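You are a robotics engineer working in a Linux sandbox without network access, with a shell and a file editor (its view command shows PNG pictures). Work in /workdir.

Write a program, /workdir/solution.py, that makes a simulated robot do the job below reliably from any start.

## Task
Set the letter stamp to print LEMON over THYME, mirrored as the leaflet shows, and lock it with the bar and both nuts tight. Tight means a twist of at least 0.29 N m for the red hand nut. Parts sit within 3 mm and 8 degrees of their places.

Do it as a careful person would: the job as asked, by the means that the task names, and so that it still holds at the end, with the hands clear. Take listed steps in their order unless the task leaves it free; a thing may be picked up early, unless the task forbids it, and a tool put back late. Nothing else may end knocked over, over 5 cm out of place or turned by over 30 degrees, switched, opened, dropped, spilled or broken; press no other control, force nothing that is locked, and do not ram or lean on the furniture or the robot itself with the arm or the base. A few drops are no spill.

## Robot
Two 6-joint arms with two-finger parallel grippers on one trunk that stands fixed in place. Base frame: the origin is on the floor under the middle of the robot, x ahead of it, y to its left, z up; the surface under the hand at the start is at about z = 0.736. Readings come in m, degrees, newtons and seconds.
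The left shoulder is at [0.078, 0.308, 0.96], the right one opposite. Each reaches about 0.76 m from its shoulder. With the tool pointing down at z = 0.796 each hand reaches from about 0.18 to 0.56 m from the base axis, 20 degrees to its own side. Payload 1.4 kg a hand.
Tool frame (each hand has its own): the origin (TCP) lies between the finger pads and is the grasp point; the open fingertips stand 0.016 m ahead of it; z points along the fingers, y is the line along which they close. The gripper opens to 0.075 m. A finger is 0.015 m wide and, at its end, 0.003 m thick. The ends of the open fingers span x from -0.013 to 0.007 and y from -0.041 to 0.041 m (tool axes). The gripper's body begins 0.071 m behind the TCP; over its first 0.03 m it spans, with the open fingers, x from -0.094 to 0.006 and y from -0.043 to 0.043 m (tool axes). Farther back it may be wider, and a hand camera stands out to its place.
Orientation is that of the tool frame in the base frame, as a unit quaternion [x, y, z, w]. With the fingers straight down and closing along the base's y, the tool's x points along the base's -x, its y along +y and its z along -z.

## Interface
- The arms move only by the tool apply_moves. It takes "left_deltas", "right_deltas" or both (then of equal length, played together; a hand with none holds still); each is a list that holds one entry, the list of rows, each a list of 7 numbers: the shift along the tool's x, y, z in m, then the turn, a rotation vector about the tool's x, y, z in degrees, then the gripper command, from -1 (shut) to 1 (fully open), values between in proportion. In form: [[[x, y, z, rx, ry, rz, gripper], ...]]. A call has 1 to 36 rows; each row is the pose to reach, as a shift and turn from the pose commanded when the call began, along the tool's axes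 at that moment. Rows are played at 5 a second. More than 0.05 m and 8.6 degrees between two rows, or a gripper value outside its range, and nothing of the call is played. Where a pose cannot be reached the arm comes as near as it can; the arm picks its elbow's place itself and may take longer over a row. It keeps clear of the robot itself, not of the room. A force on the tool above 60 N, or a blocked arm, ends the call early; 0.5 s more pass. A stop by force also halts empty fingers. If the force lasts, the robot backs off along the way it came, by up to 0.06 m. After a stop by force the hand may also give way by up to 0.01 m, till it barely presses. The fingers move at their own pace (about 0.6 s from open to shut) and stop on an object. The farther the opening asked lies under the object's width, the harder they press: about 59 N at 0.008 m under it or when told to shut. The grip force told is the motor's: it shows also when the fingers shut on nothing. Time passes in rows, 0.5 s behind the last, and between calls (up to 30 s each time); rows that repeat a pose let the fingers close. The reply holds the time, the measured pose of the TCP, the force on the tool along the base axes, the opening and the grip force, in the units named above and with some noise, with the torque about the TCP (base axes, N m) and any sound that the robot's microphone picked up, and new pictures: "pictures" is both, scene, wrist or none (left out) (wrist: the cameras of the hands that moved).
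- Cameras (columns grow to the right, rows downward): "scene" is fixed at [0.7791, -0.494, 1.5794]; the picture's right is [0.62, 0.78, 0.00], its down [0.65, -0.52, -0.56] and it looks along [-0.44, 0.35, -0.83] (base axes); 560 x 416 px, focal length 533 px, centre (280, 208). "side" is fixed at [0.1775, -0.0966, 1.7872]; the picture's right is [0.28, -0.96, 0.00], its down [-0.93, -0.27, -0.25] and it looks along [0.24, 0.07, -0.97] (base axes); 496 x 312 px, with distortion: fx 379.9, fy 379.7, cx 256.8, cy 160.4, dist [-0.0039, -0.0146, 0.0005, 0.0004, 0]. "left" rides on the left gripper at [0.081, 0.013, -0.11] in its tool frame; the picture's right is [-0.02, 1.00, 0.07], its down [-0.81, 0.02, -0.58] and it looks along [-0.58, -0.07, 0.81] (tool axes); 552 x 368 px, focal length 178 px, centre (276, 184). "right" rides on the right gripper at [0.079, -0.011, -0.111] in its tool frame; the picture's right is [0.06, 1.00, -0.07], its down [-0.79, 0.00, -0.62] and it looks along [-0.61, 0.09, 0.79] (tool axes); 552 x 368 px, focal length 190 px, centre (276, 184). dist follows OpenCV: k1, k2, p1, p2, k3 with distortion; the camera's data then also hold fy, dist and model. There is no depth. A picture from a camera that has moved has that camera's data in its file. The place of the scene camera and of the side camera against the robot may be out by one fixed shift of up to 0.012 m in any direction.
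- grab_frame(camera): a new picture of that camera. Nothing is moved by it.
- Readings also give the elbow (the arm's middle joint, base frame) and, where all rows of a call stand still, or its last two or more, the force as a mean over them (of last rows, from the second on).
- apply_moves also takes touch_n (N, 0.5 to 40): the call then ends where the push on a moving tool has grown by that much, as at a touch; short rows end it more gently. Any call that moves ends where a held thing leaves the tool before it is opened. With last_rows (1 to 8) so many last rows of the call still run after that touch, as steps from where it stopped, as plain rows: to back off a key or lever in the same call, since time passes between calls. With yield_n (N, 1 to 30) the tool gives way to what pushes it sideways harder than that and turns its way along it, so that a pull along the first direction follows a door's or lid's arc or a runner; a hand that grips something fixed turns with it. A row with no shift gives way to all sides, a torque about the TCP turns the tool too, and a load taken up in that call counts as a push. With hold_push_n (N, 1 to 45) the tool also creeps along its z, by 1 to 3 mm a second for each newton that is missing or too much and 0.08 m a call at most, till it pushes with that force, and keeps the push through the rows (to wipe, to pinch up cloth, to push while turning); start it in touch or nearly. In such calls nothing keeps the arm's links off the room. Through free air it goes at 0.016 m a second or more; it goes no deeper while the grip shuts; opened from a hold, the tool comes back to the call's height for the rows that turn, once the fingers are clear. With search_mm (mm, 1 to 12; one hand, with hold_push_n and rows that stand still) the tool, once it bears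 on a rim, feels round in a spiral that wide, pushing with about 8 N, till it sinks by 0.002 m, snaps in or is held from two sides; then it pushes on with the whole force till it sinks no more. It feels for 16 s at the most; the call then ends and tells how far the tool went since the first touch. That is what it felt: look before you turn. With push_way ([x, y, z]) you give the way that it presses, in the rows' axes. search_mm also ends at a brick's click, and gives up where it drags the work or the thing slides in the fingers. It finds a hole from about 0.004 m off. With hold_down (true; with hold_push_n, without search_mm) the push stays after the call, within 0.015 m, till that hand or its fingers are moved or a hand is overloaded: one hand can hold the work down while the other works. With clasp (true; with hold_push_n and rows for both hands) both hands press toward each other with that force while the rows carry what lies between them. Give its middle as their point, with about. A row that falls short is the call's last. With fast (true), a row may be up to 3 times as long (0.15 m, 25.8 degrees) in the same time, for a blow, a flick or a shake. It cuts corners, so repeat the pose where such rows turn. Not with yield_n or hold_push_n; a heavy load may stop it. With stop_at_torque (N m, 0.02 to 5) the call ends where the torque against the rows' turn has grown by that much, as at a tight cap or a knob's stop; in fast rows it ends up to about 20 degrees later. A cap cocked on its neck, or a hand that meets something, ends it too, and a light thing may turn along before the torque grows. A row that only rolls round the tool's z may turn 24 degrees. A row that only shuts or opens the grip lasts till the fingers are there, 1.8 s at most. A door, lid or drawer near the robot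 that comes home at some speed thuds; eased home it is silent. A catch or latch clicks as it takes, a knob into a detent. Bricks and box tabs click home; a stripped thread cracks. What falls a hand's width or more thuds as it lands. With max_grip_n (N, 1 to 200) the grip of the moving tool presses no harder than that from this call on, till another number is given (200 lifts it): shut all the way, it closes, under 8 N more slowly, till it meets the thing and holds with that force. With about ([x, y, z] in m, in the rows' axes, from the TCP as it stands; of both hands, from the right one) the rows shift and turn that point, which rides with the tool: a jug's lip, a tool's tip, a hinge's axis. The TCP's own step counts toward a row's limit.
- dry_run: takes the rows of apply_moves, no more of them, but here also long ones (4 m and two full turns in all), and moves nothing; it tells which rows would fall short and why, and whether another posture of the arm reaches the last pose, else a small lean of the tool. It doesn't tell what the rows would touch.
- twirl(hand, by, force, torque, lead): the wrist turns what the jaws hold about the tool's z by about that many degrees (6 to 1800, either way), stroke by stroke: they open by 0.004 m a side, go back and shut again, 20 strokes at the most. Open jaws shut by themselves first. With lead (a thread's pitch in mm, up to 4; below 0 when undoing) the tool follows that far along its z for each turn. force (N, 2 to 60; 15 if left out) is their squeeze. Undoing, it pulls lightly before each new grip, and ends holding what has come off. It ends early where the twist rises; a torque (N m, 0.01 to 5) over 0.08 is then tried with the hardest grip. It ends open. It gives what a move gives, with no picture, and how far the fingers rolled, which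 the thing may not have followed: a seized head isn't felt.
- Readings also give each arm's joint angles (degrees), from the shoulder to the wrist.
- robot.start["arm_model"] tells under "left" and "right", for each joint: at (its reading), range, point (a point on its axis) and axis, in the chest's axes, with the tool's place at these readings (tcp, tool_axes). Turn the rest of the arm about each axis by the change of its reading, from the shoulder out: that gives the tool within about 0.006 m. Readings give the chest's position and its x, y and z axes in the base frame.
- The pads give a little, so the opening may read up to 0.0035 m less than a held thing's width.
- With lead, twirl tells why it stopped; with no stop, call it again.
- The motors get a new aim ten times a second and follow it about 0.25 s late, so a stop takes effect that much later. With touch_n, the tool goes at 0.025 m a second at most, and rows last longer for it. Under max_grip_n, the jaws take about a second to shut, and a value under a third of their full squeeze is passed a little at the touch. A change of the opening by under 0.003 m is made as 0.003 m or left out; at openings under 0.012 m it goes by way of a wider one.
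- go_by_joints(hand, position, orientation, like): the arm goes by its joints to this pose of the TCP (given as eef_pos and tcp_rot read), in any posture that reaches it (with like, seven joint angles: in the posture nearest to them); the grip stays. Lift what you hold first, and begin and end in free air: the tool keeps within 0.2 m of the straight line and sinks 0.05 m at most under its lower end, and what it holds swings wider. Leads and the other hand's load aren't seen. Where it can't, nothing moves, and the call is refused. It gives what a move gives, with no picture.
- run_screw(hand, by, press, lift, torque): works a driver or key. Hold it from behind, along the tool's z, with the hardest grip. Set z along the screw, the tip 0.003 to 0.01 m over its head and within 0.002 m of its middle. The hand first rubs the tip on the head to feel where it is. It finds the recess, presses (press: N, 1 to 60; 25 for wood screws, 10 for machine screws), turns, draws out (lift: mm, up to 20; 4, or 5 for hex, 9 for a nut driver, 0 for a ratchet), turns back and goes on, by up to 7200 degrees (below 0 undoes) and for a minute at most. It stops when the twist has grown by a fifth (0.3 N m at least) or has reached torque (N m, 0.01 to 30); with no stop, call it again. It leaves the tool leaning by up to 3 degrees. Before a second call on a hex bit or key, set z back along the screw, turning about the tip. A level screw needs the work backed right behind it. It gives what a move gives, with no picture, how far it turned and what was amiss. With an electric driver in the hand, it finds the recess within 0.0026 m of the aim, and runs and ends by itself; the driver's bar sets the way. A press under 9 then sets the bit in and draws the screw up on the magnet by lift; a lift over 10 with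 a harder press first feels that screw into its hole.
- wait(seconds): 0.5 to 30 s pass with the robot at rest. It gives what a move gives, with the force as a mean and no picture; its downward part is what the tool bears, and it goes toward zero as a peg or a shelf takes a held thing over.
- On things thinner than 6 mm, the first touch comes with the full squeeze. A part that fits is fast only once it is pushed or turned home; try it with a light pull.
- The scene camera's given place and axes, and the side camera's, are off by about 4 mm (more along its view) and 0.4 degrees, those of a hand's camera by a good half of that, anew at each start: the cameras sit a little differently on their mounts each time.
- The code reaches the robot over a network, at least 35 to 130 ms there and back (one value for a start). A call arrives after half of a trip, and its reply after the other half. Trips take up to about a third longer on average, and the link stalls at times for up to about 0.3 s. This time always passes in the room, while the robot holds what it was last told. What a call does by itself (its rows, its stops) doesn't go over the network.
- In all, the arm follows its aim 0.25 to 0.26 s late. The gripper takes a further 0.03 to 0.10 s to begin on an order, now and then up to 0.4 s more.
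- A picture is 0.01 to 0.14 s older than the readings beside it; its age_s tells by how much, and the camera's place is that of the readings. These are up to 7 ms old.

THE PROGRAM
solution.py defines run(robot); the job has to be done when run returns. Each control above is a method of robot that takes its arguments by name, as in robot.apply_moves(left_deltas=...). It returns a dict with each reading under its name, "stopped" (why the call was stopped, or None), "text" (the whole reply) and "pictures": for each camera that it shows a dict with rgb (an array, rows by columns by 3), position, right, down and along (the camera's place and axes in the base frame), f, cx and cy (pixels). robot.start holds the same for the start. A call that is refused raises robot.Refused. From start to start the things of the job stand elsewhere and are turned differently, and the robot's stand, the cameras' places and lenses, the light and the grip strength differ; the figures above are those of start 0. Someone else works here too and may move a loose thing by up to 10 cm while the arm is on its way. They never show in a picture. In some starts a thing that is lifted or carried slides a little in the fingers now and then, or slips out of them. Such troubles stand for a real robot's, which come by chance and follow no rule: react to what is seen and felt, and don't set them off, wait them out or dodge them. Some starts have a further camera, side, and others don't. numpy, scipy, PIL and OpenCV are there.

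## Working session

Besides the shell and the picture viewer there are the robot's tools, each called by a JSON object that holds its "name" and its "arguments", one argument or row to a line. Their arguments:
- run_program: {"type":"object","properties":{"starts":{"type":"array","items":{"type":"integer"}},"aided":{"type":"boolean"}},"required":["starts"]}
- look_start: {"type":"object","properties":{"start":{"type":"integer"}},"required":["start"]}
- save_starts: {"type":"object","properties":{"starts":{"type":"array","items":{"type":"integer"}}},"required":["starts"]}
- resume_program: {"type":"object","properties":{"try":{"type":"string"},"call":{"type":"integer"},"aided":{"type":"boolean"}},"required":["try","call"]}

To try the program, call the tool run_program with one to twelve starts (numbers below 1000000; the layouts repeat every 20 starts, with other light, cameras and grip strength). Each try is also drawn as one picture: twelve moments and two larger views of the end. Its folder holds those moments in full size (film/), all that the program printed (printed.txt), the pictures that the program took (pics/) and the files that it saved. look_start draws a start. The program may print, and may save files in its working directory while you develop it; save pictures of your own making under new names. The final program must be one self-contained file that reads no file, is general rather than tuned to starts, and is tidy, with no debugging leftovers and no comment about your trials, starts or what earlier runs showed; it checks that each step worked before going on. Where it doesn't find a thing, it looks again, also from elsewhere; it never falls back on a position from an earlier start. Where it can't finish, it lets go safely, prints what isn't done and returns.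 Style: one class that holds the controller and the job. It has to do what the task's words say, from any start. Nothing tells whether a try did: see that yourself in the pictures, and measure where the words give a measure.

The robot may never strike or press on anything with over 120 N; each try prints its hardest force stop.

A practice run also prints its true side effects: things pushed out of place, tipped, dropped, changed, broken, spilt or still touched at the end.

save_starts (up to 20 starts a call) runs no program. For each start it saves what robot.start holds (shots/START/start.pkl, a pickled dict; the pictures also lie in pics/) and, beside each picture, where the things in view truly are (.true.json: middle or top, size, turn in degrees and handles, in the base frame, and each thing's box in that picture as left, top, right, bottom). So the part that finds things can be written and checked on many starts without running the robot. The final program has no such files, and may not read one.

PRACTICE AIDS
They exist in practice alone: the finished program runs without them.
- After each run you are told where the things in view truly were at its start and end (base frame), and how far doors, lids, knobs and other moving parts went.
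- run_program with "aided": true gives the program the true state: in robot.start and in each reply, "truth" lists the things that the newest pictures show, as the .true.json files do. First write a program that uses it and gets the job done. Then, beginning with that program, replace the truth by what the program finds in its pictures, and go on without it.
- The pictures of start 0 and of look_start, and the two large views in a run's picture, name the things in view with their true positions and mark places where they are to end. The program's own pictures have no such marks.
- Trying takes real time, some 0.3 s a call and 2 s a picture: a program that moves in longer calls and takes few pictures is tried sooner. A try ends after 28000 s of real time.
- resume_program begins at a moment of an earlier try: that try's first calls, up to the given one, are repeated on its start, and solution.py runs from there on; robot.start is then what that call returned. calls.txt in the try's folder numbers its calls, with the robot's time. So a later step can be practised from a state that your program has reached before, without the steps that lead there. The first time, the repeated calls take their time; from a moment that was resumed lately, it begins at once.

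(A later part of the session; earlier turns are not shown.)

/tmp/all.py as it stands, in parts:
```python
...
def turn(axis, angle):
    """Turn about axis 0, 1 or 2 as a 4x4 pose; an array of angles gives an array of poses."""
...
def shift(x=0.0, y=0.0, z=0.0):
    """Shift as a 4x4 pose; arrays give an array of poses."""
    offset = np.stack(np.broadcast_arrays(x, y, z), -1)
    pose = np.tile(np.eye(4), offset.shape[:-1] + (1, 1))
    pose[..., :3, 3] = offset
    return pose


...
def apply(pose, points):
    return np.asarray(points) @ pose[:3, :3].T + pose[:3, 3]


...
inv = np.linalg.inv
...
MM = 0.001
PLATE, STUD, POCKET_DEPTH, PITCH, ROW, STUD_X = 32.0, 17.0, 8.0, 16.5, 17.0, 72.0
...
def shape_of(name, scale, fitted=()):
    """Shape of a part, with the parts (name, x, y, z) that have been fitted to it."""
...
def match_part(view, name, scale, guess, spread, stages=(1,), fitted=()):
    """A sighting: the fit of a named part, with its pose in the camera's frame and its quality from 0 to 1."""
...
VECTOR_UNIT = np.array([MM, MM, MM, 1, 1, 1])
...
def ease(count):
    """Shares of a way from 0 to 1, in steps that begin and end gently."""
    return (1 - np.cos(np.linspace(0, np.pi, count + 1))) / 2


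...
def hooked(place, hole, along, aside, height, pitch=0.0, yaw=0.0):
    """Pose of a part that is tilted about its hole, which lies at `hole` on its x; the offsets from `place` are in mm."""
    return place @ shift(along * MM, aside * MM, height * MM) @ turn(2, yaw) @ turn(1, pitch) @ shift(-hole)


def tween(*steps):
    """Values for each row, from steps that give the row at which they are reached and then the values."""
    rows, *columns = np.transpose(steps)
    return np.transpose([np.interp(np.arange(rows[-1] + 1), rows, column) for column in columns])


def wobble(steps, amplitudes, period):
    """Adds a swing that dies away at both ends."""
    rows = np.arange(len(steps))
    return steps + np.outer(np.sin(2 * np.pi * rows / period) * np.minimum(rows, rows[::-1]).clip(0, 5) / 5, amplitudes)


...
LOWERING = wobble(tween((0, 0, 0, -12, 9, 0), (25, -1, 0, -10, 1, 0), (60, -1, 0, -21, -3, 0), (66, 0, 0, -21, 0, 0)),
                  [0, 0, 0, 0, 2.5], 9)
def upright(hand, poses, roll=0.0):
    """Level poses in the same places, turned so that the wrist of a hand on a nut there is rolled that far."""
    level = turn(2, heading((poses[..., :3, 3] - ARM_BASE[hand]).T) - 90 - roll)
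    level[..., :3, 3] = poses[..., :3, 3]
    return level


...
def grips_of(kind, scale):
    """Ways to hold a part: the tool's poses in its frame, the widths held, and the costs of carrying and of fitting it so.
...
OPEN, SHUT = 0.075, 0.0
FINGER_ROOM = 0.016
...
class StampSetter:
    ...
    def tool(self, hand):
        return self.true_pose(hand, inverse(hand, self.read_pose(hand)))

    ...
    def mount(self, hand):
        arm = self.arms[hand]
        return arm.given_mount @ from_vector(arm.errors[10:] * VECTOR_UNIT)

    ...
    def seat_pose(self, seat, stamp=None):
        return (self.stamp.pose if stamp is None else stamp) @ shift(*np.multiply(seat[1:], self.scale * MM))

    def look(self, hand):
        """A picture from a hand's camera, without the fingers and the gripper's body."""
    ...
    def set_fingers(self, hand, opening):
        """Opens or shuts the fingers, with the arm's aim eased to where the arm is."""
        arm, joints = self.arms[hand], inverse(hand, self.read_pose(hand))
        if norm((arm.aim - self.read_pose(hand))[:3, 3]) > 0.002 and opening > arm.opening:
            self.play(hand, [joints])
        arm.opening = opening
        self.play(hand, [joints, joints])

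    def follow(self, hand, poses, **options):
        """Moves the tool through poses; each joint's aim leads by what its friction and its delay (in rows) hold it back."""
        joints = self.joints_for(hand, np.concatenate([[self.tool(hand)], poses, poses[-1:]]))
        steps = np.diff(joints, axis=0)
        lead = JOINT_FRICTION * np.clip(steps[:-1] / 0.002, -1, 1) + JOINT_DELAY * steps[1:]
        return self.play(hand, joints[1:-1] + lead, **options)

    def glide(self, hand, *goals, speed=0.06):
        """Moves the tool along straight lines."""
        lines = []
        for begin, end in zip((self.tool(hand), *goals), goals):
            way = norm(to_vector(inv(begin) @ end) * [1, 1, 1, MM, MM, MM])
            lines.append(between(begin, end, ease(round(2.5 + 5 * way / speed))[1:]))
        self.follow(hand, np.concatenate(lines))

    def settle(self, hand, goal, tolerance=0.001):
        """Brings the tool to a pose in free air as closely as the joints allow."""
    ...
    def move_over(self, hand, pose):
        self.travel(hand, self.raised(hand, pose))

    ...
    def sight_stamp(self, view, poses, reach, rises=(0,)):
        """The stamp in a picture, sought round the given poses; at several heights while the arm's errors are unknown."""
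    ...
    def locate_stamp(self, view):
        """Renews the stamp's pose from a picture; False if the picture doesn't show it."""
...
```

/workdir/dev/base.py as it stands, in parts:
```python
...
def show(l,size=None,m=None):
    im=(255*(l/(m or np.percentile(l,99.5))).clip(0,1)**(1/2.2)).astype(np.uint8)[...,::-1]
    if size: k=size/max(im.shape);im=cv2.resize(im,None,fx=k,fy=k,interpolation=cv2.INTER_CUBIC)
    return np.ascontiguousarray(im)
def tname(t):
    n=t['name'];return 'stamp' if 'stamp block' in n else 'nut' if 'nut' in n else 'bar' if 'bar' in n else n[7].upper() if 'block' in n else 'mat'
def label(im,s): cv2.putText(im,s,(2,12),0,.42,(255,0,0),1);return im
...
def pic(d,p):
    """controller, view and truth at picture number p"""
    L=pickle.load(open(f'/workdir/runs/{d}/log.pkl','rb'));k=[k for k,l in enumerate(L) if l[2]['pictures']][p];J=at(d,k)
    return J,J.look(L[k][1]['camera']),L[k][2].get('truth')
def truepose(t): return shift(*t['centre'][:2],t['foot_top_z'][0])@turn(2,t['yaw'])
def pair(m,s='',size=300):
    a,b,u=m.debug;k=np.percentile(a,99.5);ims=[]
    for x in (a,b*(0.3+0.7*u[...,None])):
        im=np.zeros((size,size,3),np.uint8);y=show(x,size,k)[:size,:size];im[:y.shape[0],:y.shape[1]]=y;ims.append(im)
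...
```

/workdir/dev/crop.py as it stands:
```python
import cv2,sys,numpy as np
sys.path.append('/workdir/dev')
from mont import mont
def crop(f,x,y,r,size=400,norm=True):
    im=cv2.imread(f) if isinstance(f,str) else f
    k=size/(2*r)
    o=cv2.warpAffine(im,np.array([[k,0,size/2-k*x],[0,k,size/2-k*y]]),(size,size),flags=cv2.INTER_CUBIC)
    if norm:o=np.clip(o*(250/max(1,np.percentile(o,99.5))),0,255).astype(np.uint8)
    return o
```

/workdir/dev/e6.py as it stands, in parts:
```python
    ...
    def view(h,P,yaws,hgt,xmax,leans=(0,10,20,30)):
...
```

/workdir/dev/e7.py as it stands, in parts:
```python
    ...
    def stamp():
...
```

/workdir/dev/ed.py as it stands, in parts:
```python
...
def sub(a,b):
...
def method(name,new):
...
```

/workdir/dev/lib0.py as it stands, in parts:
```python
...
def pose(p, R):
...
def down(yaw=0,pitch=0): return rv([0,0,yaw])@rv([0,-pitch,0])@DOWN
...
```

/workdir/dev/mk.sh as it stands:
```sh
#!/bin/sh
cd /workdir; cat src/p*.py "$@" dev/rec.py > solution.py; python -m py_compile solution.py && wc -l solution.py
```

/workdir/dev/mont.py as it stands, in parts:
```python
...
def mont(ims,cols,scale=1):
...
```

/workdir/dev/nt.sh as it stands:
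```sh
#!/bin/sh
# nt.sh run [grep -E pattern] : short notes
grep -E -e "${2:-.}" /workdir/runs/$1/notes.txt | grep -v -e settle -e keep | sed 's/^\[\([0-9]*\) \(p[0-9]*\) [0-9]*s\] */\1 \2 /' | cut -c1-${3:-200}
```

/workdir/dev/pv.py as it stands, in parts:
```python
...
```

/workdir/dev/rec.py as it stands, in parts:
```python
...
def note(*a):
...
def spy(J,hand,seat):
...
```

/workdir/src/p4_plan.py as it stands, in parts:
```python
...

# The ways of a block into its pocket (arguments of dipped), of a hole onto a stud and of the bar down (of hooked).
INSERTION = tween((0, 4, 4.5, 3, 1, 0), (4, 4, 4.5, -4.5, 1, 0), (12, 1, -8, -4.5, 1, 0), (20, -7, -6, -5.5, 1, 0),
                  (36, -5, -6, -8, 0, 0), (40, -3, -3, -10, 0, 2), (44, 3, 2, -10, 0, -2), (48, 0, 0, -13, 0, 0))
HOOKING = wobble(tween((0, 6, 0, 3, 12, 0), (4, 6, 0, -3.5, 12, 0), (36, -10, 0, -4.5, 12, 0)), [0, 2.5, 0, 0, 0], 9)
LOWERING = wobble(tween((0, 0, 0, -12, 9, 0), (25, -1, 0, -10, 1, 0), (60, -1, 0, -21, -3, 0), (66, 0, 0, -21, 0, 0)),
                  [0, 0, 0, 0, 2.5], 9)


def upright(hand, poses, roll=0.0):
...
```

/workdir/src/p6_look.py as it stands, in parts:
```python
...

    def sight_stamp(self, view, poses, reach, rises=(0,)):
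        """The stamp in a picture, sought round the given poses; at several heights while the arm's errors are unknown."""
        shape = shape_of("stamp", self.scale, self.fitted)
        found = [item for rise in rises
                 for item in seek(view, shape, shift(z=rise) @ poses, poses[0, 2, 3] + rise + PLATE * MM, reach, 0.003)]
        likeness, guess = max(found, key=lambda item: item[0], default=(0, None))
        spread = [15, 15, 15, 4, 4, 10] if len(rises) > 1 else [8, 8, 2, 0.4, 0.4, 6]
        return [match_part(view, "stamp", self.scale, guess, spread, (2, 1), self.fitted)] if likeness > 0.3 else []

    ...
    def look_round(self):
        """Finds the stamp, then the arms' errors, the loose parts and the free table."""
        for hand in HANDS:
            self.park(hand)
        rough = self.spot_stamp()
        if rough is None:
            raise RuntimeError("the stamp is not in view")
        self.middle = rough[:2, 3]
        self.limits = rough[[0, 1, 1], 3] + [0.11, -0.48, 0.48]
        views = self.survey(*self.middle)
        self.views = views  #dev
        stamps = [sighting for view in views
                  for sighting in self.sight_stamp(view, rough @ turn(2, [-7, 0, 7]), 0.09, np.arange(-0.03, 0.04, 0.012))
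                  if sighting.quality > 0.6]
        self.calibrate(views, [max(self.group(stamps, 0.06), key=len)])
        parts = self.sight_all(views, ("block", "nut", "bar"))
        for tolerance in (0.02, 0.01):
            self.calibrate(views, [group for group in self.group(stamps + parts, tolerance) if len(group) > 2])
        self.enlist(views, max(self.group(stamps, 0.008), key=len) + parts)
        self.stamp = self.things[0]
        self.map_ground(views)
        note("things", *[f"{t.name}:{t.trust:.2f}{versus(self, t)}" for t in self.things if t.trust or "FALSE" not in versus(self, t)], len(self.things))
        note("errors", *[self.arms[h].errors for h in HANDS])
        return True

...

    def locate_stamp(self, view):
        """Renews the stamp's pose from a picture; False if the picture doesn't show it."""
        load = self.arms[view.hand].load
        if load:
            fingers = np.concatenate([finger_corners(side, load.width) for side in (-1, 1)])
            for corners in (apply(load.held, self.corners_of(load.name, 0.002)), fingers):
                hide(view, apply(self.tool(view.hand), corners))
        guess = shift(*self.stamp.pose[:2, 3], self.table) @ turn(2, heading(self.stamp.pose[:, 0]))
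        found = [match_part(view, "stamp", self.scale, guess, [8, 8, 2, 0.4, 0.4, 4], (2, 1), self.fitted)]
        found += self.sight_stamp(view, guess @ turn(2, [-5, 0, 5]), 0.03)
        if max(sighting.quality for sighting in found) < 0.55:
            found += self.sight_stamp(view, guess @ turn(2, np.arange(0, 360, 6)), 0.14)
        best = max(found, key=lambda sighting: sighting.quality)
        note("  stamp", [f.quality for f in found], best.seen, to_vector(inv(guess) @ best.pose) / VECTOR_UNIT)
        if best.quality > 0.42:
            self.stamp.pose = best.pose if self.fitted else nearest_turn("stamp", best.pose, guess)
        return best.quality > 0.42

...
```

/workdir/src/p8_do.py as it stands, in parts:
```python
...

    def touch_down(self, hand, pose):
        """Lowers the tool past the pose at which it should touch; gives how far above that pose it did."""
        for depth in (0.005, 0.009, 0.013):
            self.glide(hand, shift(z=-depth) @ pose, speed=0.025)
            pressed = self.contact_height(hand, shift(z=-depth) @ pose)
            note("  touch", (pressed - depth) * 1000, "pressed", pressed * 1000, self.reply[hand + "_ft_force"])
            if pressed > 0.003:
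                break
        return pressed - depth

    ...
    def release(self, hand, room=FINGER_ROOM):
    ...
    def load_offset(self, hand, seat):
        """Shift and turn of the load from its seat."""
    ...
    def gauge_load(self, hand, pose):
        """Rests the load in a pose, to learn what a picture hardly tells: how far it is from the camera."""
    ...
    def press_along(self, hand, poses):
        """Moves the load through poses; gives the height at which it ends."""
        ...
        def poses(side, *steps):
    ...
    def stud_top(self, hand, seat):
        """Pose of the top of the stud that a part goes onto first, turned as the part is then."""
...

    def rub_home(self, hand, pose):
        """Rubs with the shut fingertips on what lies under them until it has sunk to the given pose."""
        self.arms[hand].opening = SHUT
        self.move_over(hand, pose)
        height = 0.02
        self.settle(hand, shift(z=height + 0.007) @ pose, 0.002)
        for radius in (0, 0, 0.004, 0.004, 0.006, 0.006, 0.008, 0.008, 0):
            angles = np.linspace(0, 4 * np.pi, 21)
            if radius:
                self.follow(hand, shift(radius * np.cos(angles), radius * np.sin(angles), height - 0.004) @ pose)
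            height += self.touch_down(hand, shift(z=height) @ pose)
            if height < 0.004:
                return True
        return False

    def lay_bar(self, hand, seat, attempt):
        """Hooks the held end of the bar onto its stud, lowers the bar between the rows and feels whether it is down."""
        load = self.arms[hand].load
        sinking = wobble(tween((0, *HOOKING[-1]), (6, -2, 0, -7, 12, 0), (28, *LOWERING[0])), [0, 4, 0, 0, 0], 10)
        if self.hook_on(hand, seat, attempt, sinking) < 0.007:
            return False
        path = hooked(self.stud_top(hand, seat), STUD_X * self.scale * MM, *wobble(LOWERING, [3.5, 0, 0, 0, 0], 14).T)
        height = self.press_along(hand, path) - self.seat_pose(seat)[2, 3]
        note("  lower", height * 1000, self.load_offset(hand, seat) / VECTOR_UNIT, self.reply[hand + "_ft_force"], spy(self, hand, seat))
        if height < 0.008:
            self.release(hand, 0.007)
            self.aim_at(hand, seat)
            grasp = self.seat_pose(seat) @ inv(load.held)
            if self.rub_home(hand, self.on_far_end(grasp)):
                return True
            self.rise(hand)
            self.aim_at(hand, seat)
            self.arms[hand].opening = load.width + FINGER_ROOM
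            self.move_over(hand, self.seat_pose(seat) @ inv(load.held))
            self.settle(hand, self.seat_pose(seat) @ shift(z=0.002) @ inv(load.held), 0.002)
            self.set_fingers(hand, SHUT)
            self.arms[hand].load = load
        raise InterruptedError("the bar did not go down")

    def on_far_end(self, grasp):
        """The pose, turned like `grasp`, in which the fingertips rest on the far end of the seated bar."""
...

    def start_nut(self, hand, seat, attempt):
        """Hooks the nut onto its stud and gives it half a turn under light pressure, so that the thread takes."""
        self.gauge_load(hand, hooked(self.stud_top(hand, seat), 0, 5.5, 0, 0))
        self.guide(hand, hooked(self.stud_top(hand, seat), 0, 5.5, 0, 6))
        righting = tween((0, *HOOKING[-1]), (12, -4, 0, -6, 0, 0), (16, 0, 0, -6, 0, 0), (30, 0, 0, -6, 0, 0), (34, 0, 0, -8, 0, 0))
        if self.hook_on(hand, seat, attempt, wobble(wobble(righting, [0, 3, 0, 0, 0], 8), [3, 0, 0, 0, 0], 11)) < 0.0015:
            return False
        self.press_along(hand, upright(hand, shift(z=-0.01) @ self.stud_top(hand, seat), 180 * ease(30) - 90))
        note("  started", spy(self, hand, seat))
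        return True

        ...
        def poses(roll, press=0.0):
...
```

```bash
cd /workdir; python - <<'E'
exec(open('/workdir/dev/ed.py').read())
sub('''# The ways of a block into its pocket (arguments of dipped), of a hole onto a stud and of the bar down (of hooked).''',
'''# The ways of a block into its pocket (arguments of dipped) and of the bar down its stud (of hooked); a spiral of taps.''')
sub('''HOOKING = wobble(tween((0, 6, 0, 3, 12, 0), (4, 6, 0, -3.5, 12, 0), (36, -10, 0, -4.5, 12, 0)), [0, 2.5, 0, 0, 0], 9)
''','''BAR_PITCH = 14
SINKING = wobble(tween((0, 0, 0, -5, BAR_PITCH, 0), (8, -1, 0, -7, 12, 0), (28, 0, 0, -12, 9, 0)), [0, 4, 0, 0, 0], 10)
''')
sub('''                  [0, 0, 0, 0, 2.5], 9)
''','''                  [0, 0, 0, 0, 2.5], 9)
TAPS = [0.8 * MM * k**0.5 * np.array([np.cos(2.4 * k), np.sin(2.4 * k)]) for k in range(20)]
''')
sub('''    def touch_down(self, hand, pose):''','''    def touch_down(self, hand, pose, depths=(0.005, 0.009, 0.013)):''')
sub('''for depth in (0.005, 0.009, 0.013):''','''for depth in depths:''')
method('hook_on','''
    def hook_on(self, hand, seat, hole=0.0, pitch=0.0):
        """Taps the load on the stud, beside its hole and then in a spiral round it; True once it has sunk onto the stud."""
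        def poised(x, y):
            return self.stud_top(hand, seat) @ turn(1, pitch) @ shift(x - hole, y)

        self.gauge_load(hand, poised(0.006, 0))
        level, grip = 0.0, inv(self.arms[hand].load.held)
        for count, offset in enumerate(TAPS):
            self.glide(hand, shift(z=0.005) @ self.tool(hand), shift(z=level + 0.005) @ poised(*offset) @ grip)
            if count % 4 == 0:
                self.aim_at(hand, seat)
            self.settle(hand, shift(z=level + 0.003) @ poised(*offset) @ grip, 0.0015)
            rise = self.touch_down(hand, shift(z=level) @ poised(*offset) @ grip, [0.006])
            note("  tap", offset * 1000, rise * 1000, self.load_offset(hand, seat)[:3] * 1000, spy(self, hand, seat))
            if rise < -0.0018:
                return True
            level += rise / 2
        return False
''')
method('start_nut','''
    def start_nut(self, hand, seat, attempt):
        """Sets the nut on its stud and gives it half a turn under light pressure, so that the thread takes."""
        if not self.hook_on(hand, seat):
            return False
        self.press_along(hand, upright(hand, shift(z=-0.01) @ self.stud_top(hand, seat), 180 * ease(24) - 90))
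        note("  started", spy(self, hand, seat))
        return True
''')
method('rub_home','''
    def rub_home(self, hand, pose):
        """Rubs with the shut fingertips on what lies under them until it has sunk to the given pose."""
        self.arms[hand].opening = SHUT
        self.move_over(hand, pose)
        height = 0.017
        self.settle(hand, shift(z=height + 0.007) @ pose, 0.002)
        angles = np.linspace(0, 4 * np.pi, 21)
        for radius in (0, 0.004, 0.004, 0.006, 0.006, 0.008, 0.008):
            if radius:
                self.follow(hand, shift(radius * np.cos(angles), radius * np.sin(angles), height - 0.004) @ pose)
            height += self.touch_down(hand, shift(z=height) @ pose, np.arange(0.005, height + 0.012, 0.006))
            if height < 0.004:
                return True
        return False
''')
method('lay_bar','''
    def lay_bar(self, hand, seat, attempt):
        """Hooks the held end of the bar onto its stud, lowers the bar between the rows and feels whether it is down."""
        load, hole = self.arms[hand].load, STUD_X * self.scale * MM
        if not self.hook_on(hand, seat, hole, BAR_PITCH):
            return False
        for steps, short in ((SINKING, 0.005), (wobble(LOWERING, [3.5, 0, 0, 0, 0], 14), 0.012)):
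            path = hooked(self.stud_top(hand, seat), hole, *steps.T)
            height = self.press_along(hand, path) - path[-1, 2, 3]
            note("  lower", height * 1000, self.load_offset(hand, seat) / VECTOR_UNIT, self.reply[hand + "_ft_force"], spy(self, hand, seat))
            if height > short:
                raise InterruptedError("the bar did not go down")
        self.release(hand, 0.007)
        self.aim_at(hand, seat, (seat,))
        if self.rub_home(hand, self.on_far_end(self.seat_pose(seat) @ inv(load.held))):
            return True
        self.rise(hand)
        self.aim_at(hand, seat, (seat,))
        self.arms[hand].opening = load.width + FINGER_ROOM
        self.move_over(hand, self.seat_pose(seat) @ inv(load.held))
        self.settle(hand, self.seat_pose(seat) @ shift(z=0.002) @ inv(load.held), 0.002)
        self.set_fingers(hand, SHUT)
        self.arms[hand].load = load
        raise InterruptedError("the bar did not go down")
''')
method('aim_at','''
    def aim_at(self, hand, seat, loose=()):
        """Renews the stamp's pose from close by, but keeps the height at which the seat was felt."""
        felt = self.seat_pose(seat)[2, 3]
        self.locate_stamp(self.look(hand), loose)
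        self.stamp.pose = shift(z=felt - self.seat_pose(seat)[2, 3]) @ self.stamp.pose
''')
sub('''def sight_stamp(self, view, poses, reach, rises=(0,)):''','''def sight_stamp(self, view, fitted, poses, reach, rises=(0,)):''')
sub('''        shape = shape_of("stamp", self.scale, self.fitted)
''','''        shape = shape_of("stamp", self.scale, fitted)
''')
sub('''guess, spread, (2, 1), self.fitted)] if likeness''','''guess, spread, (2, 1), fitted)] if likeness''')
sub('''self.sight_stamp(view, rough @''','''self.sight_stamp(view, (), rough @''')
sub('''    def locate_stamp(self, view):
        """Renews the stamp's pose from a picture; False if the picture doesn't show it."""
        load = self.arms[view.hand].load
''','''    def locate_stamp(self, view, loose=()):
        """Renews the stamp's pose from a picture, with `loose` parts lying on it; False if the picture doesn't show it."""
        load, fitted = self.arms[view.hand].load, self.fitted + loose
''')
sub('''0.4, 4], (2, 1), self.fitted)]
        found += self.sight_stamp(view, guess''','''0.4, 4], (2, 1), fitted)]
        found += self.sight_stamp(view, fitted, guess''')
sub('''            found += self.sight_stamp(view, guess''','''            found += self.sight_stamp(view, fitted, guess''')
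E
python dev/rs.py 025_start0 180 | tail -1
```

```text
[2, 27, 46, 71, 99, 126, 155, 180, 245, 276, 308] state 180 RESUME CALL 535
```

{"name": "resume_program", "arguments": {
  "try": "025_start0",
  "call": 535,
  "aided": true
}}

```text
start 0: the program ran to its end; ended at 1236 s after 227 calls; force stops 0; side effects: ls nut1 is still touched; picture: runs/028_start0/film.png
truly, at the start (base frame, m): letter stamp block middle [0.448, -0.168, 0.759], turned 13.0 degrees; letter l block middle [0.328, -0.05, 0.752], turned 63.0 degrees; letter e block middle [0.446, 0.005, 0.752], turned -38.0 degrees; letter m block middle [0.471, -0.073, 0.752], turned 161.0 degrees; letter o block middle [0.52, -0.031, 0.752], turned 110.0 degrees; letter n block middle [0.423, 0.264, 0.756], turned 131.0 degrees; letter t block middle [0.41, -0.036, 0.752], turned -160.0 degrees; letter h block middle [0.328, 0.016, 0.752], turned -36.0 degrees; letter y block middle [0.556, 0.106, 0.752], turned -44.0 degrees; letter m block middle [0.509, -0.432, 0.752], turned -114.0 degrees; letter e block middle [0.339, -0.328, 0.752], turned 88.0 degrees; brass lock bar middle [0.266, -0.101, 0.74], turned -86.0 degrees; red hand nut middle [0.418, 0.339, 0.742], turned 141.0 degrees; red hand nut middle [0.277, -0.267, 0.742], turned 25.0 degrees; short type mat middle [0.446, -0.315, 0.738], turned -90.0 degrees; letter r block middle [0.48, 0.185, 0.756], turned -88.0 degrees
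truly, at the end (base frame, m): letter stamp block middle [0.332, -0.093, 0.759], turned -28.0 degrees; letter l block middle [0.366, -0.093, 0.774], turned -28.0 degrees; letter e block middle [0.353, -0.086, 0.774], turned -27.0 degrees; letter m block middle [0.34, -0.079, 0.774], turned -28.0 degrees; letter o block middle [0.326, -0.072, 0.774], turned 152.0 degrees; letter n block middle [0.313, -0.065, 0.774], turned 153.0 degrees; letter t block middle [0.352, -0.121, 0.774], turned -28.0 degrees; letter h block middle [0.338, -0.114, 0.774], turned 152.0 degrees; letter y block middle [0.325, -0.107, 0.774], turned -28.0 degrees; letter m block middle [0.311, -0.1, 0.774], turned -28.0 degrees; letter e block middle [0.299, -0.092, 0.774], turned -28.0 degrees; brass lock bar middle [0.318, -0.086, 0.774], turned 158.0 degrees; red hand nut middle [0.418, 0.339, 0.742], turned 141.0 degrees; red hand nut middle [0.278, -0.107, 0.892], turned 147.0 degrees; letter a block middle [0.41, 0.135, 0.756], turned -95.0 degrees; letter r block middle [0.48, 0.185, 0.756], turned -89.0 degrees
, line 1425, in require_stamp
    raise RuntimeError("the stamp is not in view")
RuntimeError: the stamp is not in view
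```

```bash
cd /workdir; sh dev/nt.sh 028_start0 "." 170 | grep -v -e "touch" | head -48
```

```text
4 p3 near bar 0.02 [[bar 0.98]]
4 p3 at (-10,4,3;2)
6 p4 near bar 0.02 [[bar 0.98]]
6 p4 at (-10,4,4;2)
6 p4 plan bar right cost 1.35 take 1.24 grip 53 slack 0 tilt 0.03 direct
8 p5 confirm bar [0.64 0.58] 0.85 0.76 1 [8.9 0.64 -0.02 0.03 0.01 0.13]
10 p6 confirm bar [0.77 0.56] 0.82 0.93 1 [1.9 0.49 -0.06 0.05 0 0.41]
15 p6 grip 14.4 14.96 58.7 [0.18 0 0.31]
17 p7 load 0.53 [3.6 0.67 0.12 -0.14 0.03 -0.11]
19 p8 load 0.94 [-1.5 -1.3 0.16 0.15 0.09 0.2]
19 p8 stamp [0.71 0.71] 0.58 [-2 1.3 1.3 0.76 0.35 0.1]
25 p9 stamp [0.31 0.74] 0.58 [-4.9 1.5 1.4 1.2 0.6 -0.05]
30 p10 tap [0 0] -1.5 [3.8 0.71 29.1] true [1.8, 0.8, 17.6] yaw -180 tilt 13[(-25.0, 0)][]
35 p11 tap [-0.59 0.54] -0.73 [1 1.1 29.6] true [2.2, -0.1, 17.6] yaw -180 tilt 13[(-25.0, 0)][]
39 p12 tap [0.1 -1.1] -0.5 [0.57 -0.85 29.4] true [1.3, -0.5, 17.6] yaw -180 tilt 13[(-25.0, 0)][]
43 p13 tap [0.84 1.1] -0.14 [1.6 2.4 29.5] true [1.8, 0.8, 15.6] yaw -180 tilt 12[(-25.0, 0)][]
45 p14 stamp [0.27 0.73] 0.58 [-8.8 1.6 2 0.46 0.64 0.33]
50 p15 tap [-1.6 -0.28] -0.94 [-1.8 0.41 29.3] true [1.8, 0.8, 14.6] yaw -180 tilt 11[(-25.0, 0)][]
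54 p16 tap [1.5 -0.96] 0.33 [4.1 0.06 28.3] true [0.9, 0.4, 12.6] yaw -180 tilt 9[(-25.0, 0)][]
59 p17 tap [-0.51 1.9] -0.01 [1.4 2.6 29.2] true [1.8, 0.8, 13.6] yaw 179 tilt 10[(-24.0, 0)][]
64 p18 tap [-0.98 -1.9] -0.23 [0.05 0 29.3] true [0.9, 0.4, 12.6] yaw -180 tilt 9[(-25.0, 0)][]
66 p19 stamp [0.29 0.73] 0.58 [-7.1 1.4 1 0.63 0.61 0.05]
71 p20 tap [2.1 0.78] 0.53 [4.7 0.62 28.4] true [0.5, 1.3, 11.6] yaw 179 tilt 8[(-24.0, 0)][]
77 p21 tap [-2.2 0.92] -1.27 [-0.29 1.4 28.8] true [1.4, 1.7, 11.6] yaw 179 tilt 9[(-24.0, 0)][]
83 p22 tap [1.1 -2.3] 0.98 [1.9 -1.3 29.3] true [1.3, -0.5, 9.6] yaw -180 tilt 7[(-25.0, 0)][]
89 p23 tap [0.79 2.5] -0.32 [2.2 2.7 28.3] true [0.5, 1.3, 9.6] yaw 179 tilt 7[(-24.0, 0)][]
91 p24 stamp [0.25 0.72] 0.58 [-8.6 1.8 2.1 0.89 0.34 -0]
96 p25 tap [-2.4 -1.4] -1.1 [0.59 -0.85 28.1] true [0.9, 0.4, 7.6] yaw -180 tilt 6[(-25.0, 0)][]
100 p26 tap [2.8 -0.62] -0.02 [3.4 0.11 28] true [0.9, 0.4, 8.6] yaw -180 tilt 6[(-25.0, 0)][]
106 p27 tap [-1.7 2.4] -0.75 [0.47 2.2 28] true [0.0, -0.0, 6.6] yaw -180 tilt 5[(-25.0, 0)][]
110 p28 tap [-0.4 -3.1] -0.14 [0.86 -1.4 28] true [0.0, -0.0, 6.6] yaw -180 tilt 5[(-25.0, 0)][]
112 p29 stamp [0.27 0.74] 0.58 [-8.3 1 1.1 0.65 0.41 0.08]
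117 p30 tap [2.4 2.1] 0.6 [3.8 3.8 27.8] true [-0.4, 0.9, 2.6] yaw 179 tilt 2[(-24.0, 0)][]
123 p31 tap [-3.3 0.13] -1.31 [-0.14 0.69 27.3] true [0.0, 0.0, 0.6] yaw -180 tilt 1[(-25.0, 0)][]
127 p32 tap [2.4 -2.4] 0.79 [3.6 -1.1 28.3] true [0.9, 0.4, 0.6] yaw -180 tilt 1[(-25.0, 0)][]
131 p33 tap [-0.16 3.5] -0.51 [1.4 2.8 27.6] true [-0.4, 0.9, 0.6] yaw -180 tilt 0[(-25.0, 0)][]
134 p34 load 0.41 [0.9 0.38 0.04 0.02 0.01 -0.35]
134 p34 stamp [0.35 0.74] 0.53 [-8.5 2.4 0.6 -0.03 -0.24 0.25]
138 p35 stamp [0.32 0.78] 0.6 [-10.9 1.9 2.2 0.39 0.24 -0.01]
143 p36 tap [0 0] -2.68 [4.2 1.3 27.9] true [-2.6, 1.0, 25.6] yaw 179 tilt 8[(-24.0, 0)][]
145 p37 lower 9.36 [-3 2.2 23 0.93 10.3 -0.29] [-0.4 0 14.7] true [-3.0, 1.9, 21.6] yaw 179 tilt 5[(-24.0, 0)][]
145 p37 SETBACK the bar did not go down
148 p38 load 0.49 [0.88 -0.31 -0.08 0.02 -0.07 0.02]
158 p39 confirm bar [0.85 0.14] 0.94 0.91 1 [1.5 -1.5 0.04 -0.02 -0 -0.47]
158 p39 plan bar right cost 1.35 take 1.24 grip 53 slack 0 tilt 0.17 direct
160 p40 confirm bar [0.86 0.28] 0.93 0.92 1 [2.6 -0.15 0.03 -0.02 0 -0.06]
162 p41 confirm bar [0.85 0.64] 0.95 0.9 1 [1.5 1 0.08 -0.02 0 -0]
166 p41 grip 14.4 14.96 59.4 [0.14 0 -0.06]
```

```bash
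cd /workdir; sh dev/nt.sh 028_start0 "." 170 | sed -n '13,19p'; sh dev/nt.sh 028_start0 "." 170 | awk '$1>166' | head -48
```

```text
21 p8 touch -5.62 pressed -0.62 [-8.5 -1 0.6]
22 p8 touch -9.77 pressed -0.77 [0.4 -0.2 0.8]
23 p8 touch -13.14 pressed -0.14 [-9.9 -2 1.3]
25 p9 stamp [0.31 0.74] 0.58 [-4.9 1.5 1.4 1.2 0.6 -0.05]
29 p9 touch -1.5 pressed 4.5 [-0.9 -0.7 10.2]
30 p10 tap [0 0] -1.5 [3.8 0.71 29.1] true [1.8, 0.8, 17.6] yaw -180 tilt 13[(-25.0, 0)][]
34 p10 touch -0.73 pressed 5.27 [3.5 0.3 8.4]
168 p42 load 0.71 [-0.18 -0.22 0.07 0 0.03 0.01]
170 p43 load 0.96 [-1.7 -0.2 0.22 -0.01 0.12 0.15]
170 p43 stamp [0.13 0.73] 0.58 [-8.6 0.7 1.3 0.05 -0.56 0.46]
172 p43 touch -1.62 pressed 3.38 [-3.9 -2.4 9.4]
174 p44 stamp [0.73 0.73] 0.58 [-2.2 0.5 2.1 0.1 0.18 0.08]
178 p44 touch -6.24 pressed -0.24 [-1.3 -0.3 1.4]
179 p45 tap [0 0] -6.24 [2.5 -0.13 25.1] true [-12.1, 0.1, 26.6] yaw -180 tilt 13[(-24.0, 0)][]
181 p46 lower -3.71 [2.3 -1.1 10.6 -0.08 8.5 0.26] [-5.5 -2.3 -0.9] true [-13.9, -0.7, 10.6] yaw -180 tilt 8[(-24.0, 0)][]
184 p47 lower 6.31 [-2.7 0.42 0.61 -0.06 0.9 -0.05] [-2.5 -2.9 14.1] true [-21.0, 0.5, 10.6] yaw -180 tilt 7[(-24.0, 0)][]
190 p48 stamp [0.61 0.61] 1 [4.5 0.35 1.7 0.94 -0.23 0.02]
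193 p48 touch -1.51 pressed 3.49 [-0.6 -4.5 12.9]
195 p48 touch -0.5 pressed 4.5 [2.6 -2.9 15]
197 p48 touch 1.01 pressed 6.01 [3.8 0.6 8.8]
199 p48 touch -0.36 pressed 4.64 [4.4 0.7 6.6]
201 p48 touch -0.3 pressed 4.7 [4.5 0.5 7.9]
203 p48 touch -5.29 pressed -0.29 [5.9 1.9 -3.5]
204 p48 touch -10.06 pressed 0.94 [-3.4 -4.2 5.7]
205 p48 touch -11.16 pressed 5.84 [-2.7 -4.1 16.8]
207 p48 touch -4.49 pressed 0.51 [5.1 3.4 -2.5]
208 p48 touch -11.19 pressed -0.19 [-2.5 -1.2 5]
209 p49 stamp [0.13 0.41 0.41] 0.44 [10.4 20.1 -1.7 -0.17 0.24 -4.1]
209 p49 FITTED [bar 0 0 32] true [-15.6, -0.4, 4.6] yaw -174 tilt 90
212 p50 near nut 0.02 [[nut 0.82]]
212 p50 at (-8,1,3;1)
212 p50 plan nut right cost 0 take 0 grip 15 slack 0 tilt 0 direct
215 p51 confirm nut [0.81 0.82] 0.91 0.95 1 [-2.2 0.46 0 -0 -0 -0.73]
217 p52 confirm nut [0.85 0.85] 0.95 0.99 1 [0.29 -0.84 0.02 -0 0 0.49]
219 p52 touch 0.57 pressed 5.57 [1.2 0.4 27]
221 p52 grip 22.4 23.27 59 [-0.3 0 0.51]
223 p53 load 0.9 [0.31 -0.23 0.17 -0 -0 -0]
225 p54 load 0.48 [-1.6 -0.25 -0.01 -0 -0 0]
225 p54 stamp [0.18] 0.56 [7.3 0.73 -0.58 -0.73 0.17 -0.87]
227 p55 stamp [0.12 0.14 0.13] 1 [-4.2 22.4 1.4 1 -0.7 -4.1]
Traceback (most recent call last):
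  File "solution.py", line 1712, in run
    try: _run(_R)
         ~~~~^^^^
  File "solution.py", line 1690, in run
    StampSetter(robot).work()
    ~~~~~~~~~~~~~~~~~~~~~~~^^
  File "solution.py", line 1680, in work
    self.persist(self.fit_part, seat)
    ~~~~~~~~~~~~^^^^^^^^^^^^^^^^^^^^^
  File "solution.py", line 1666, in persist
    if step(*arguments):
       ~~~~^^^^^^^^^^^^
  File "solution.py", line 1629, in fit_part
    self.require_stamp(self.look(hand))
```

```bash
cd /workdir; python dev/pv.py 028_start0 c 8 9 43 44 46 47
```

```text
(no output)
```

View /workdir/dev/a.png

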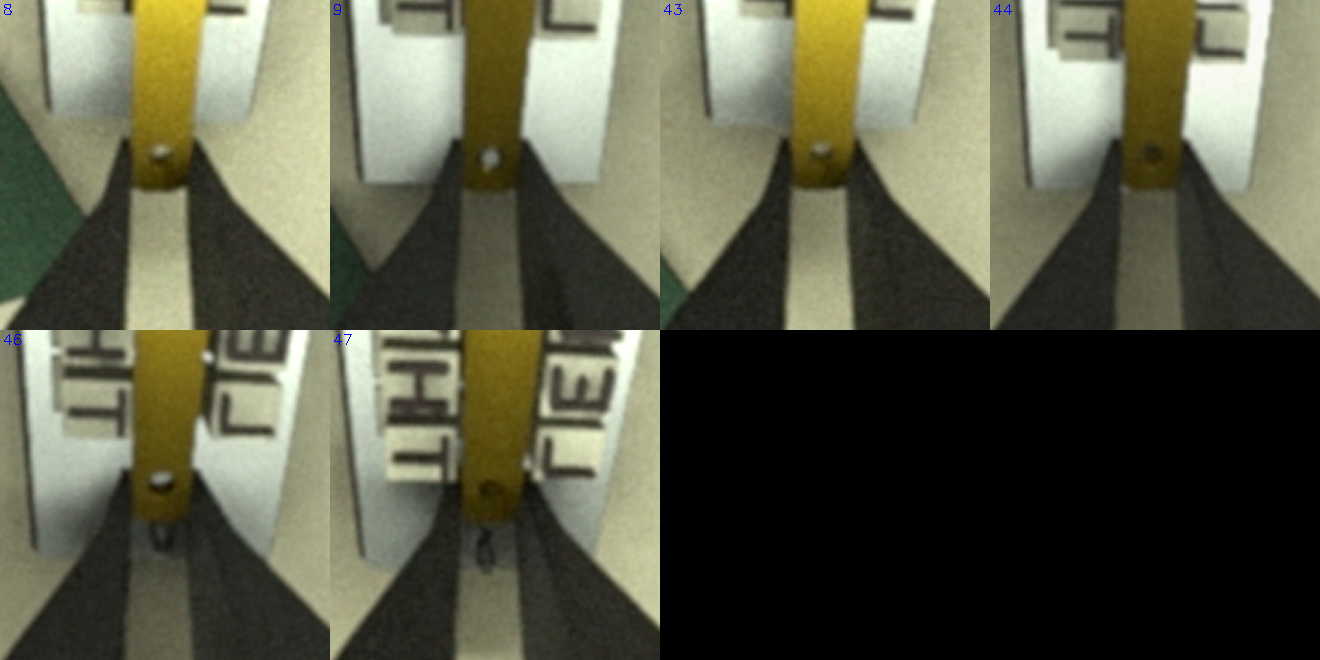

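```bash
cd /workdir; cat dev/base.py; cat dev/t32.py | head -50
```

```text
import os;os.environ['OMP_NUM_THREADS']='1';os.environ['OPENBLAS_NUM_THREADS']='1'
import glob,pickle,sys,time
_s=''.join(open(_f).read() for _f in sorted(glob.glob('/workdir/src/p*.py')));open('/tmp/all.py','w').write(_s);exec(compile(_s,'/tmp/all.py','exec'))
sys.path.append('/workdir/dev')
from mont import mont
from crop import crop
cv2.setNumThreads(1)
np.set_printoptions(precision=2,suppress=True,linewidth=200)
def meas(o,h):
    T=shift(*o[h+'_eef_pos']);T[:3,:3]=Rotation.from_quat(o[h+'_tcp_rot']).as_matrix();return T
def show(l,size=None,m=None):
    im=(255*(l/(m or np.percentile(l,99.5))).clip(0,1)**(1/2.2)).astype(np.uint8)[...,::-1]
    if size: k=size/max(im.shape);im=cv2.resize(im,None,fx=k,fy=k,interpolation=cv2.INTER_CUBIC)
    return np.ascontiguousarray(im)
def tname(t):
    n=t['name'];return 'stamp' if 'stamp block' in n else 'nut' if 'nut' in n else 'bar' if 'bar' in n else n[7].upper() if 'block' in n else 'mat'
def label(im,s): cv2.putText(im,s,(2,12),0,.42,(255,0,0),1);return im
class End(BaseException): pass
class Replay:
    class Refused(Exception): pass
    def __init__(s,d,stop=None):
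        s.d=d if '/' in d else '/workdir/runs/'+d;s.log=pickle.load(open(s.d+'/log.pkl','rb'))[:stop];s.k=0;s.np=-1;s.N=sorted({int(os.path.basename(f).split('_')[0]) for f in glob.glob(s.d+'/pics/*.png')});s.start=s.next('start',{})
    def next(s,n,kw):
        if s.k>=len(s.log): raise End('log ended')
        m,k,o=s.log[s.k]
        if m!=n or set(k)!=set(kw) or k.get('camera')!=kw.get('camera'): raise End(f'diverged at {s.k}: {m} {list(k)} vs {n} {list(kw)}')
        s.k+=1;o=dict(o)
        if o['pictures']:
            s.np+=1;o['pictures']={c:dict(p,rgb=cv2.imread(f'{s.d}/pics/{s.N[s.np]:03d}_{c}.png')[...,::-1]) for c,p in o['pictures'].items()}
        return o
    def __getattr__(s,n): return lambda **kw:s.next(n,kw)
QUIET=False
def note(*a):
    if not QUIET: print(*[np.round(x,2).tolist() if isinstance(x,(float,np.ndarray,np.floating)) else x for x in a])
def versus(*a): return ''
def keep(*a): pass
def snap(*a): pass
def restore(*a): return False
def seated(*a): return ''
def states(d):
    F=open(f'/workdir/runs/{d}/states.pkl','rb');S=[]
    try:
        while 1:S.append(pickle.load(F))
    except EOFError: return S
def at(d,call):
    """controller with the last state kept before that call, whose next robot call is number `call`"""
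    J=StampSetter.__new__(StampSetter);vars(J).update([s for c,s in states(d) if c<call][-1]);R=J.robot=Replay(d)
    R.k=call;R.np=sum(bool(l[2]['pictures']) for l in R.log[:call])-1;J.reply=[l[2] for l in R.log[:call] if l[0]!='grab_frame'][-1];return J
def pic(d,p):
    """controller, view and truth at picture number p"""
    L=pickle.load(open(f'/workdir/runs/{d}/log.pkl','rb'));k=[k for k,l in enumerate(L) if l[2]['pictures']][p];J=at(d,k)
    return J,J.look(L[k][1]['camera']),L[k][2].get('truth')
def truepose(t): return shift(*t['centre'][:2],t['foot_top_z'][0])@turn(2,t['yaw'])
def pair(m,s='',size=300):
    a,b,u=m.debug;k=np.percentile(a,99.5);ims=[]
    for x in (a,b*(0.3+0.7*u[...,None])):
        im=np.zeros((size,size,3),np.uint8);y=show(x,size,k)[:size,:size];im[:y.shape[0],:y.shape[1]]=y;ims.append(im)
    return label(np.hstack(ims),s)
exec(open('/workdir/dev/base.py').read())
for p in (16,17,18,19,20,22,25,28,32,33,35,38,44):
    J,v,T=pic('026_start0',p);h='right';held=inv(grips_of('nut',J.scale).poses[NUT_GRIP]);o=[]
    red=np.maximum(v.light@np.float32([[1],[-1.5],[0.5]]),0)
    for light in (v.light,0.3+red*np.float32([0.2,-0.5,-0.5])):
        it=SimpleNamespace(**{**vars(v),'pose':J.mount(h),'light':light});m=match_part(it,'nut',J.scale,held,[3,.5,.3,.1,.1,.1],(2,1));o+=[round(m.score,2),(m.pose-held)[:3,3]*1000]
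    t=[t for t in T if tname(t)=='stamp'][0];P=truepose(t);P[2,3]=J.table;n=min([t for t in T if tname(t)=='nut'],key=lambda t:-t['centre'][2])
    J.fitted=tuple(SEATS[:11]);J.arms[h].load=SimpleNamespace(name='nut',held=m.pose,width=.022);J.stamp.pose=shift(-.008,.003)@P;QUIET=True
    if p not in(28,44) and J.locate_stamp(v):
        stud=np.array([72,0,49])*J.scale*MM;est=apply(J.tool(h)@m.pose,[0,0,.006])-apply(J.stamp.pose,stud);true=n['centre']-apply(truepose(t),stud*.9278/J.scale)
        o+=['rel err in tool',J.tool(h)[:3,:3].T@(est-true)*1000]
    print(p,*o)
```

```bash
cd /workdir; cat > dev/t33.py <<'E'
exec(open('/workdir/dev/base.py').read())
ims=[]
for p in (8,43,44,45):
    J,v,T=pic('028_start0',p);h='right';held=inv(grips_of('bar',J.scale).poses[53])
    it=SimpleNamespace(**{**vars(v),'pose':J.mount(h)});m=match_part(it,'bar',J.scale,held,[4,1,.1,.1,.1,.3],(2,1))
    t=[t for t in T if tname(t)=='stamp'][0];P=truepose(t);P[2,3]=J.table;b=[t for t in T if tname(t)=='bar'][0]
    J.arms[h].load=SimpleNamespace(name='bar',held=m.pose,width=.015);J.stamp.pose=shift(-.008,.003)@P
    J.locate_stamp(v);s=match_part(v,'stamp',J.scale,J.stamp.pose,[8,8,2,.4,.4,4],(1,),J.fitted)
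    print(p,m.score,(m.pose-held)[:3,3]*1000,'stamp-true',(s.pose-P)[:3,3]*1000,'bar-true',(apply(J.tool(h)@m.pose,[0,0,.004])-b['centre'])*1000,b['tilt'])
    if p in(43,44): ims+=[pair(s,str(p),330),pair(m,'',330)]
cv2.imwrite('/workdir/dev/a.png',np.vstack([np.hstack(ims[:2]),np.hstack(ims[2:])]))
E
python dev/t33.py
```

```text
  stamp [np.float64(0.7112664689652656), np.float64(0.7110458377793695)] 0.57 [-1.46, 1.52, 1.32, 0.7, 0.36, 0.67]
8 0.9247242501781419 [-2.49 -0.61  0.14] stamp-true [-8.7   5.15  1.23] bar-true [ 3.69 -2.19  6.48] 1
  stamp [np.float64(0.7260348506150923), np.float64(0.7271637605363765)] 0.58 [-1.52, -0.83, 1.33, 0.03, -0.56, 0.79]
43 0.95825668481337 [-1.67 -0.28  0.11] stamp-true [-9.67  2.85  1.34] bar-true [ 4.27 -2.99  4.6 ] 0
  stamp [np.float64(0.7347527583393146), np.float64(0.7321247597532654)] 0.58 [-2.86, 0.02, 2.16, 0.07, 0.19, 0.87]
44 0.9301334752981403 [-1.28 -0.31  0.15] stamp-true [-10.63   4.19   2.16] bar-true [ 2.83 -1.75  2.05] 12
  stamp [np.float64(0.7465709842430066), np.float64(0.7475325323103045)] 0.58 [-3.18, -0.52, 1.42, -0.06, 0.13, 0.76]
45 0.8760343159931805 [-0.74 -0.32 -0.  ] stamp-true [-11.12   3.84   1.44] bar-true [ 1.68 -1.89  1.44] 13
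```

View /workdir/dev/a.png

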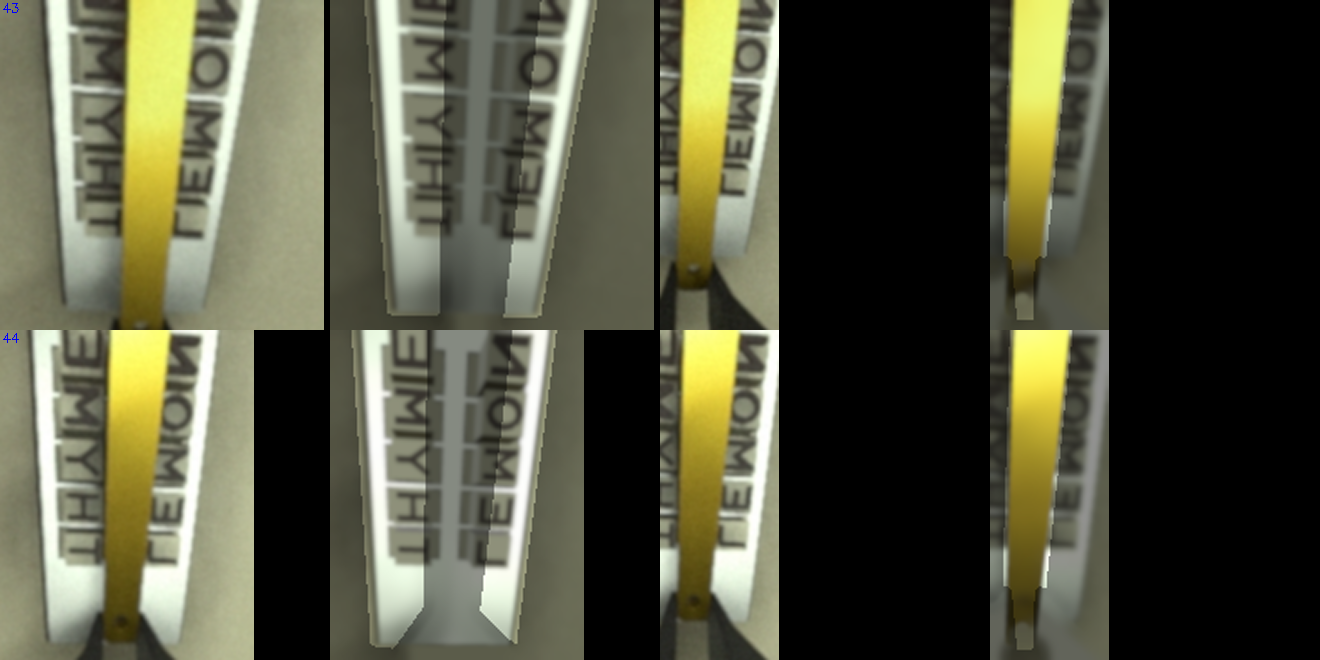

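```bash
cd /workdir; cat dev/sn.py; python dev/pv.py 028_start0 f 5 6 39 40
```

```text
exec(open('/workdir/dev/base.py').read())
F=open(f'/workdir/runs/{sys.argv[1]}/snaps.pkl','rb');S=[];ims=[]
try:
    while 1:S.append(pickle.load(F))
except EOFError:pass
for c,t,a,b in [s for s in S if int(sys.argv[2])<=s[0]<=int(sys.argv[3]) and ''.join(sys.argv[4:]) in s[1]][:16]:
    a=a.astype(np.float32);m=np.percentile(a,99.5);ims+=[label(show(a,160,m),str(c)),label(show(b.astype(np.float32),160,m),t)]
cv2.imwrite('/workdir/dev/a.png',mont(ims,8))
```

View /workdir/dev/a.png

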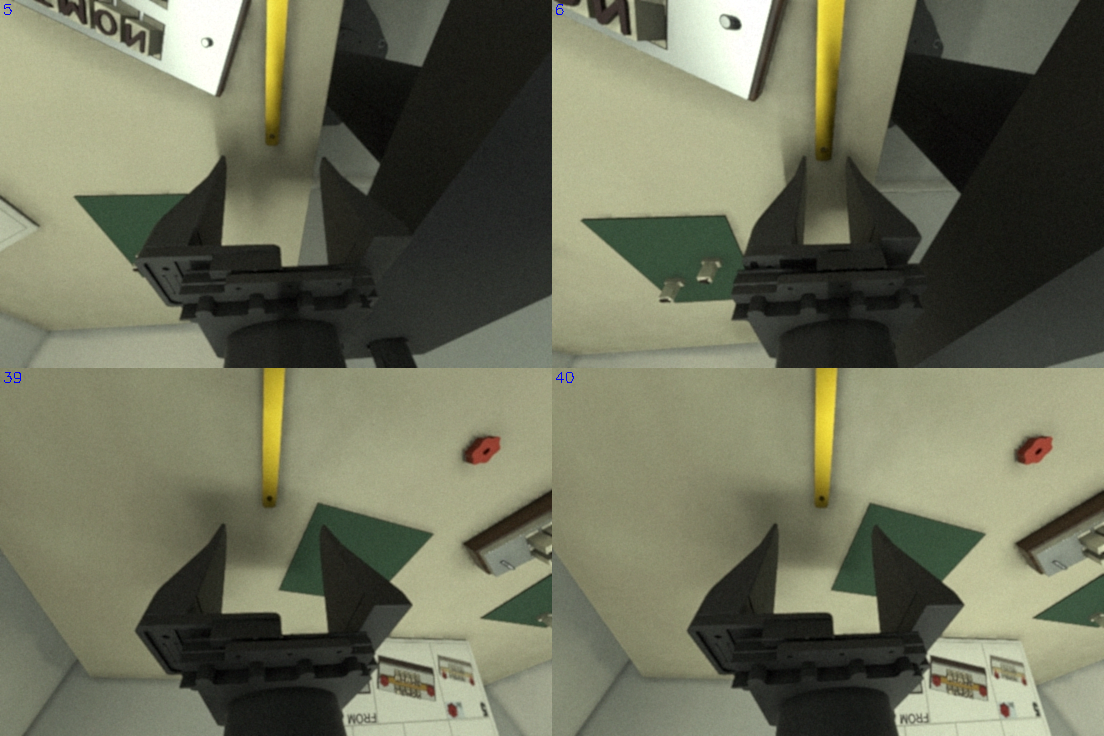

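```bash
cd /workdir; cat > dev/t34.py <<'E'
exec(open('/workdir/dev/base.py').read())
F=open('/workdir/runs/028_start0/snaps.pkl','rb');S=[];ims=[]
try:
    while 1:S.append(pickle.load(F))
except EOFError:pass
for c,t,a,b in [s for s in S if s[0] in (8,10,17,19,158,160,162,168)]:
    a=a.astype(np.float32)[-50:];m=np.percentile(a,99.5);ims+=[label(show(a,200,m),str(c)),label(show(b.astype(np.float32)[-50:],200,m),t)]
cv2.imwrite('/workdir/dev/a.png',mont(ims,8))
E
python dev/t34.py
```

```text
(no output)
```

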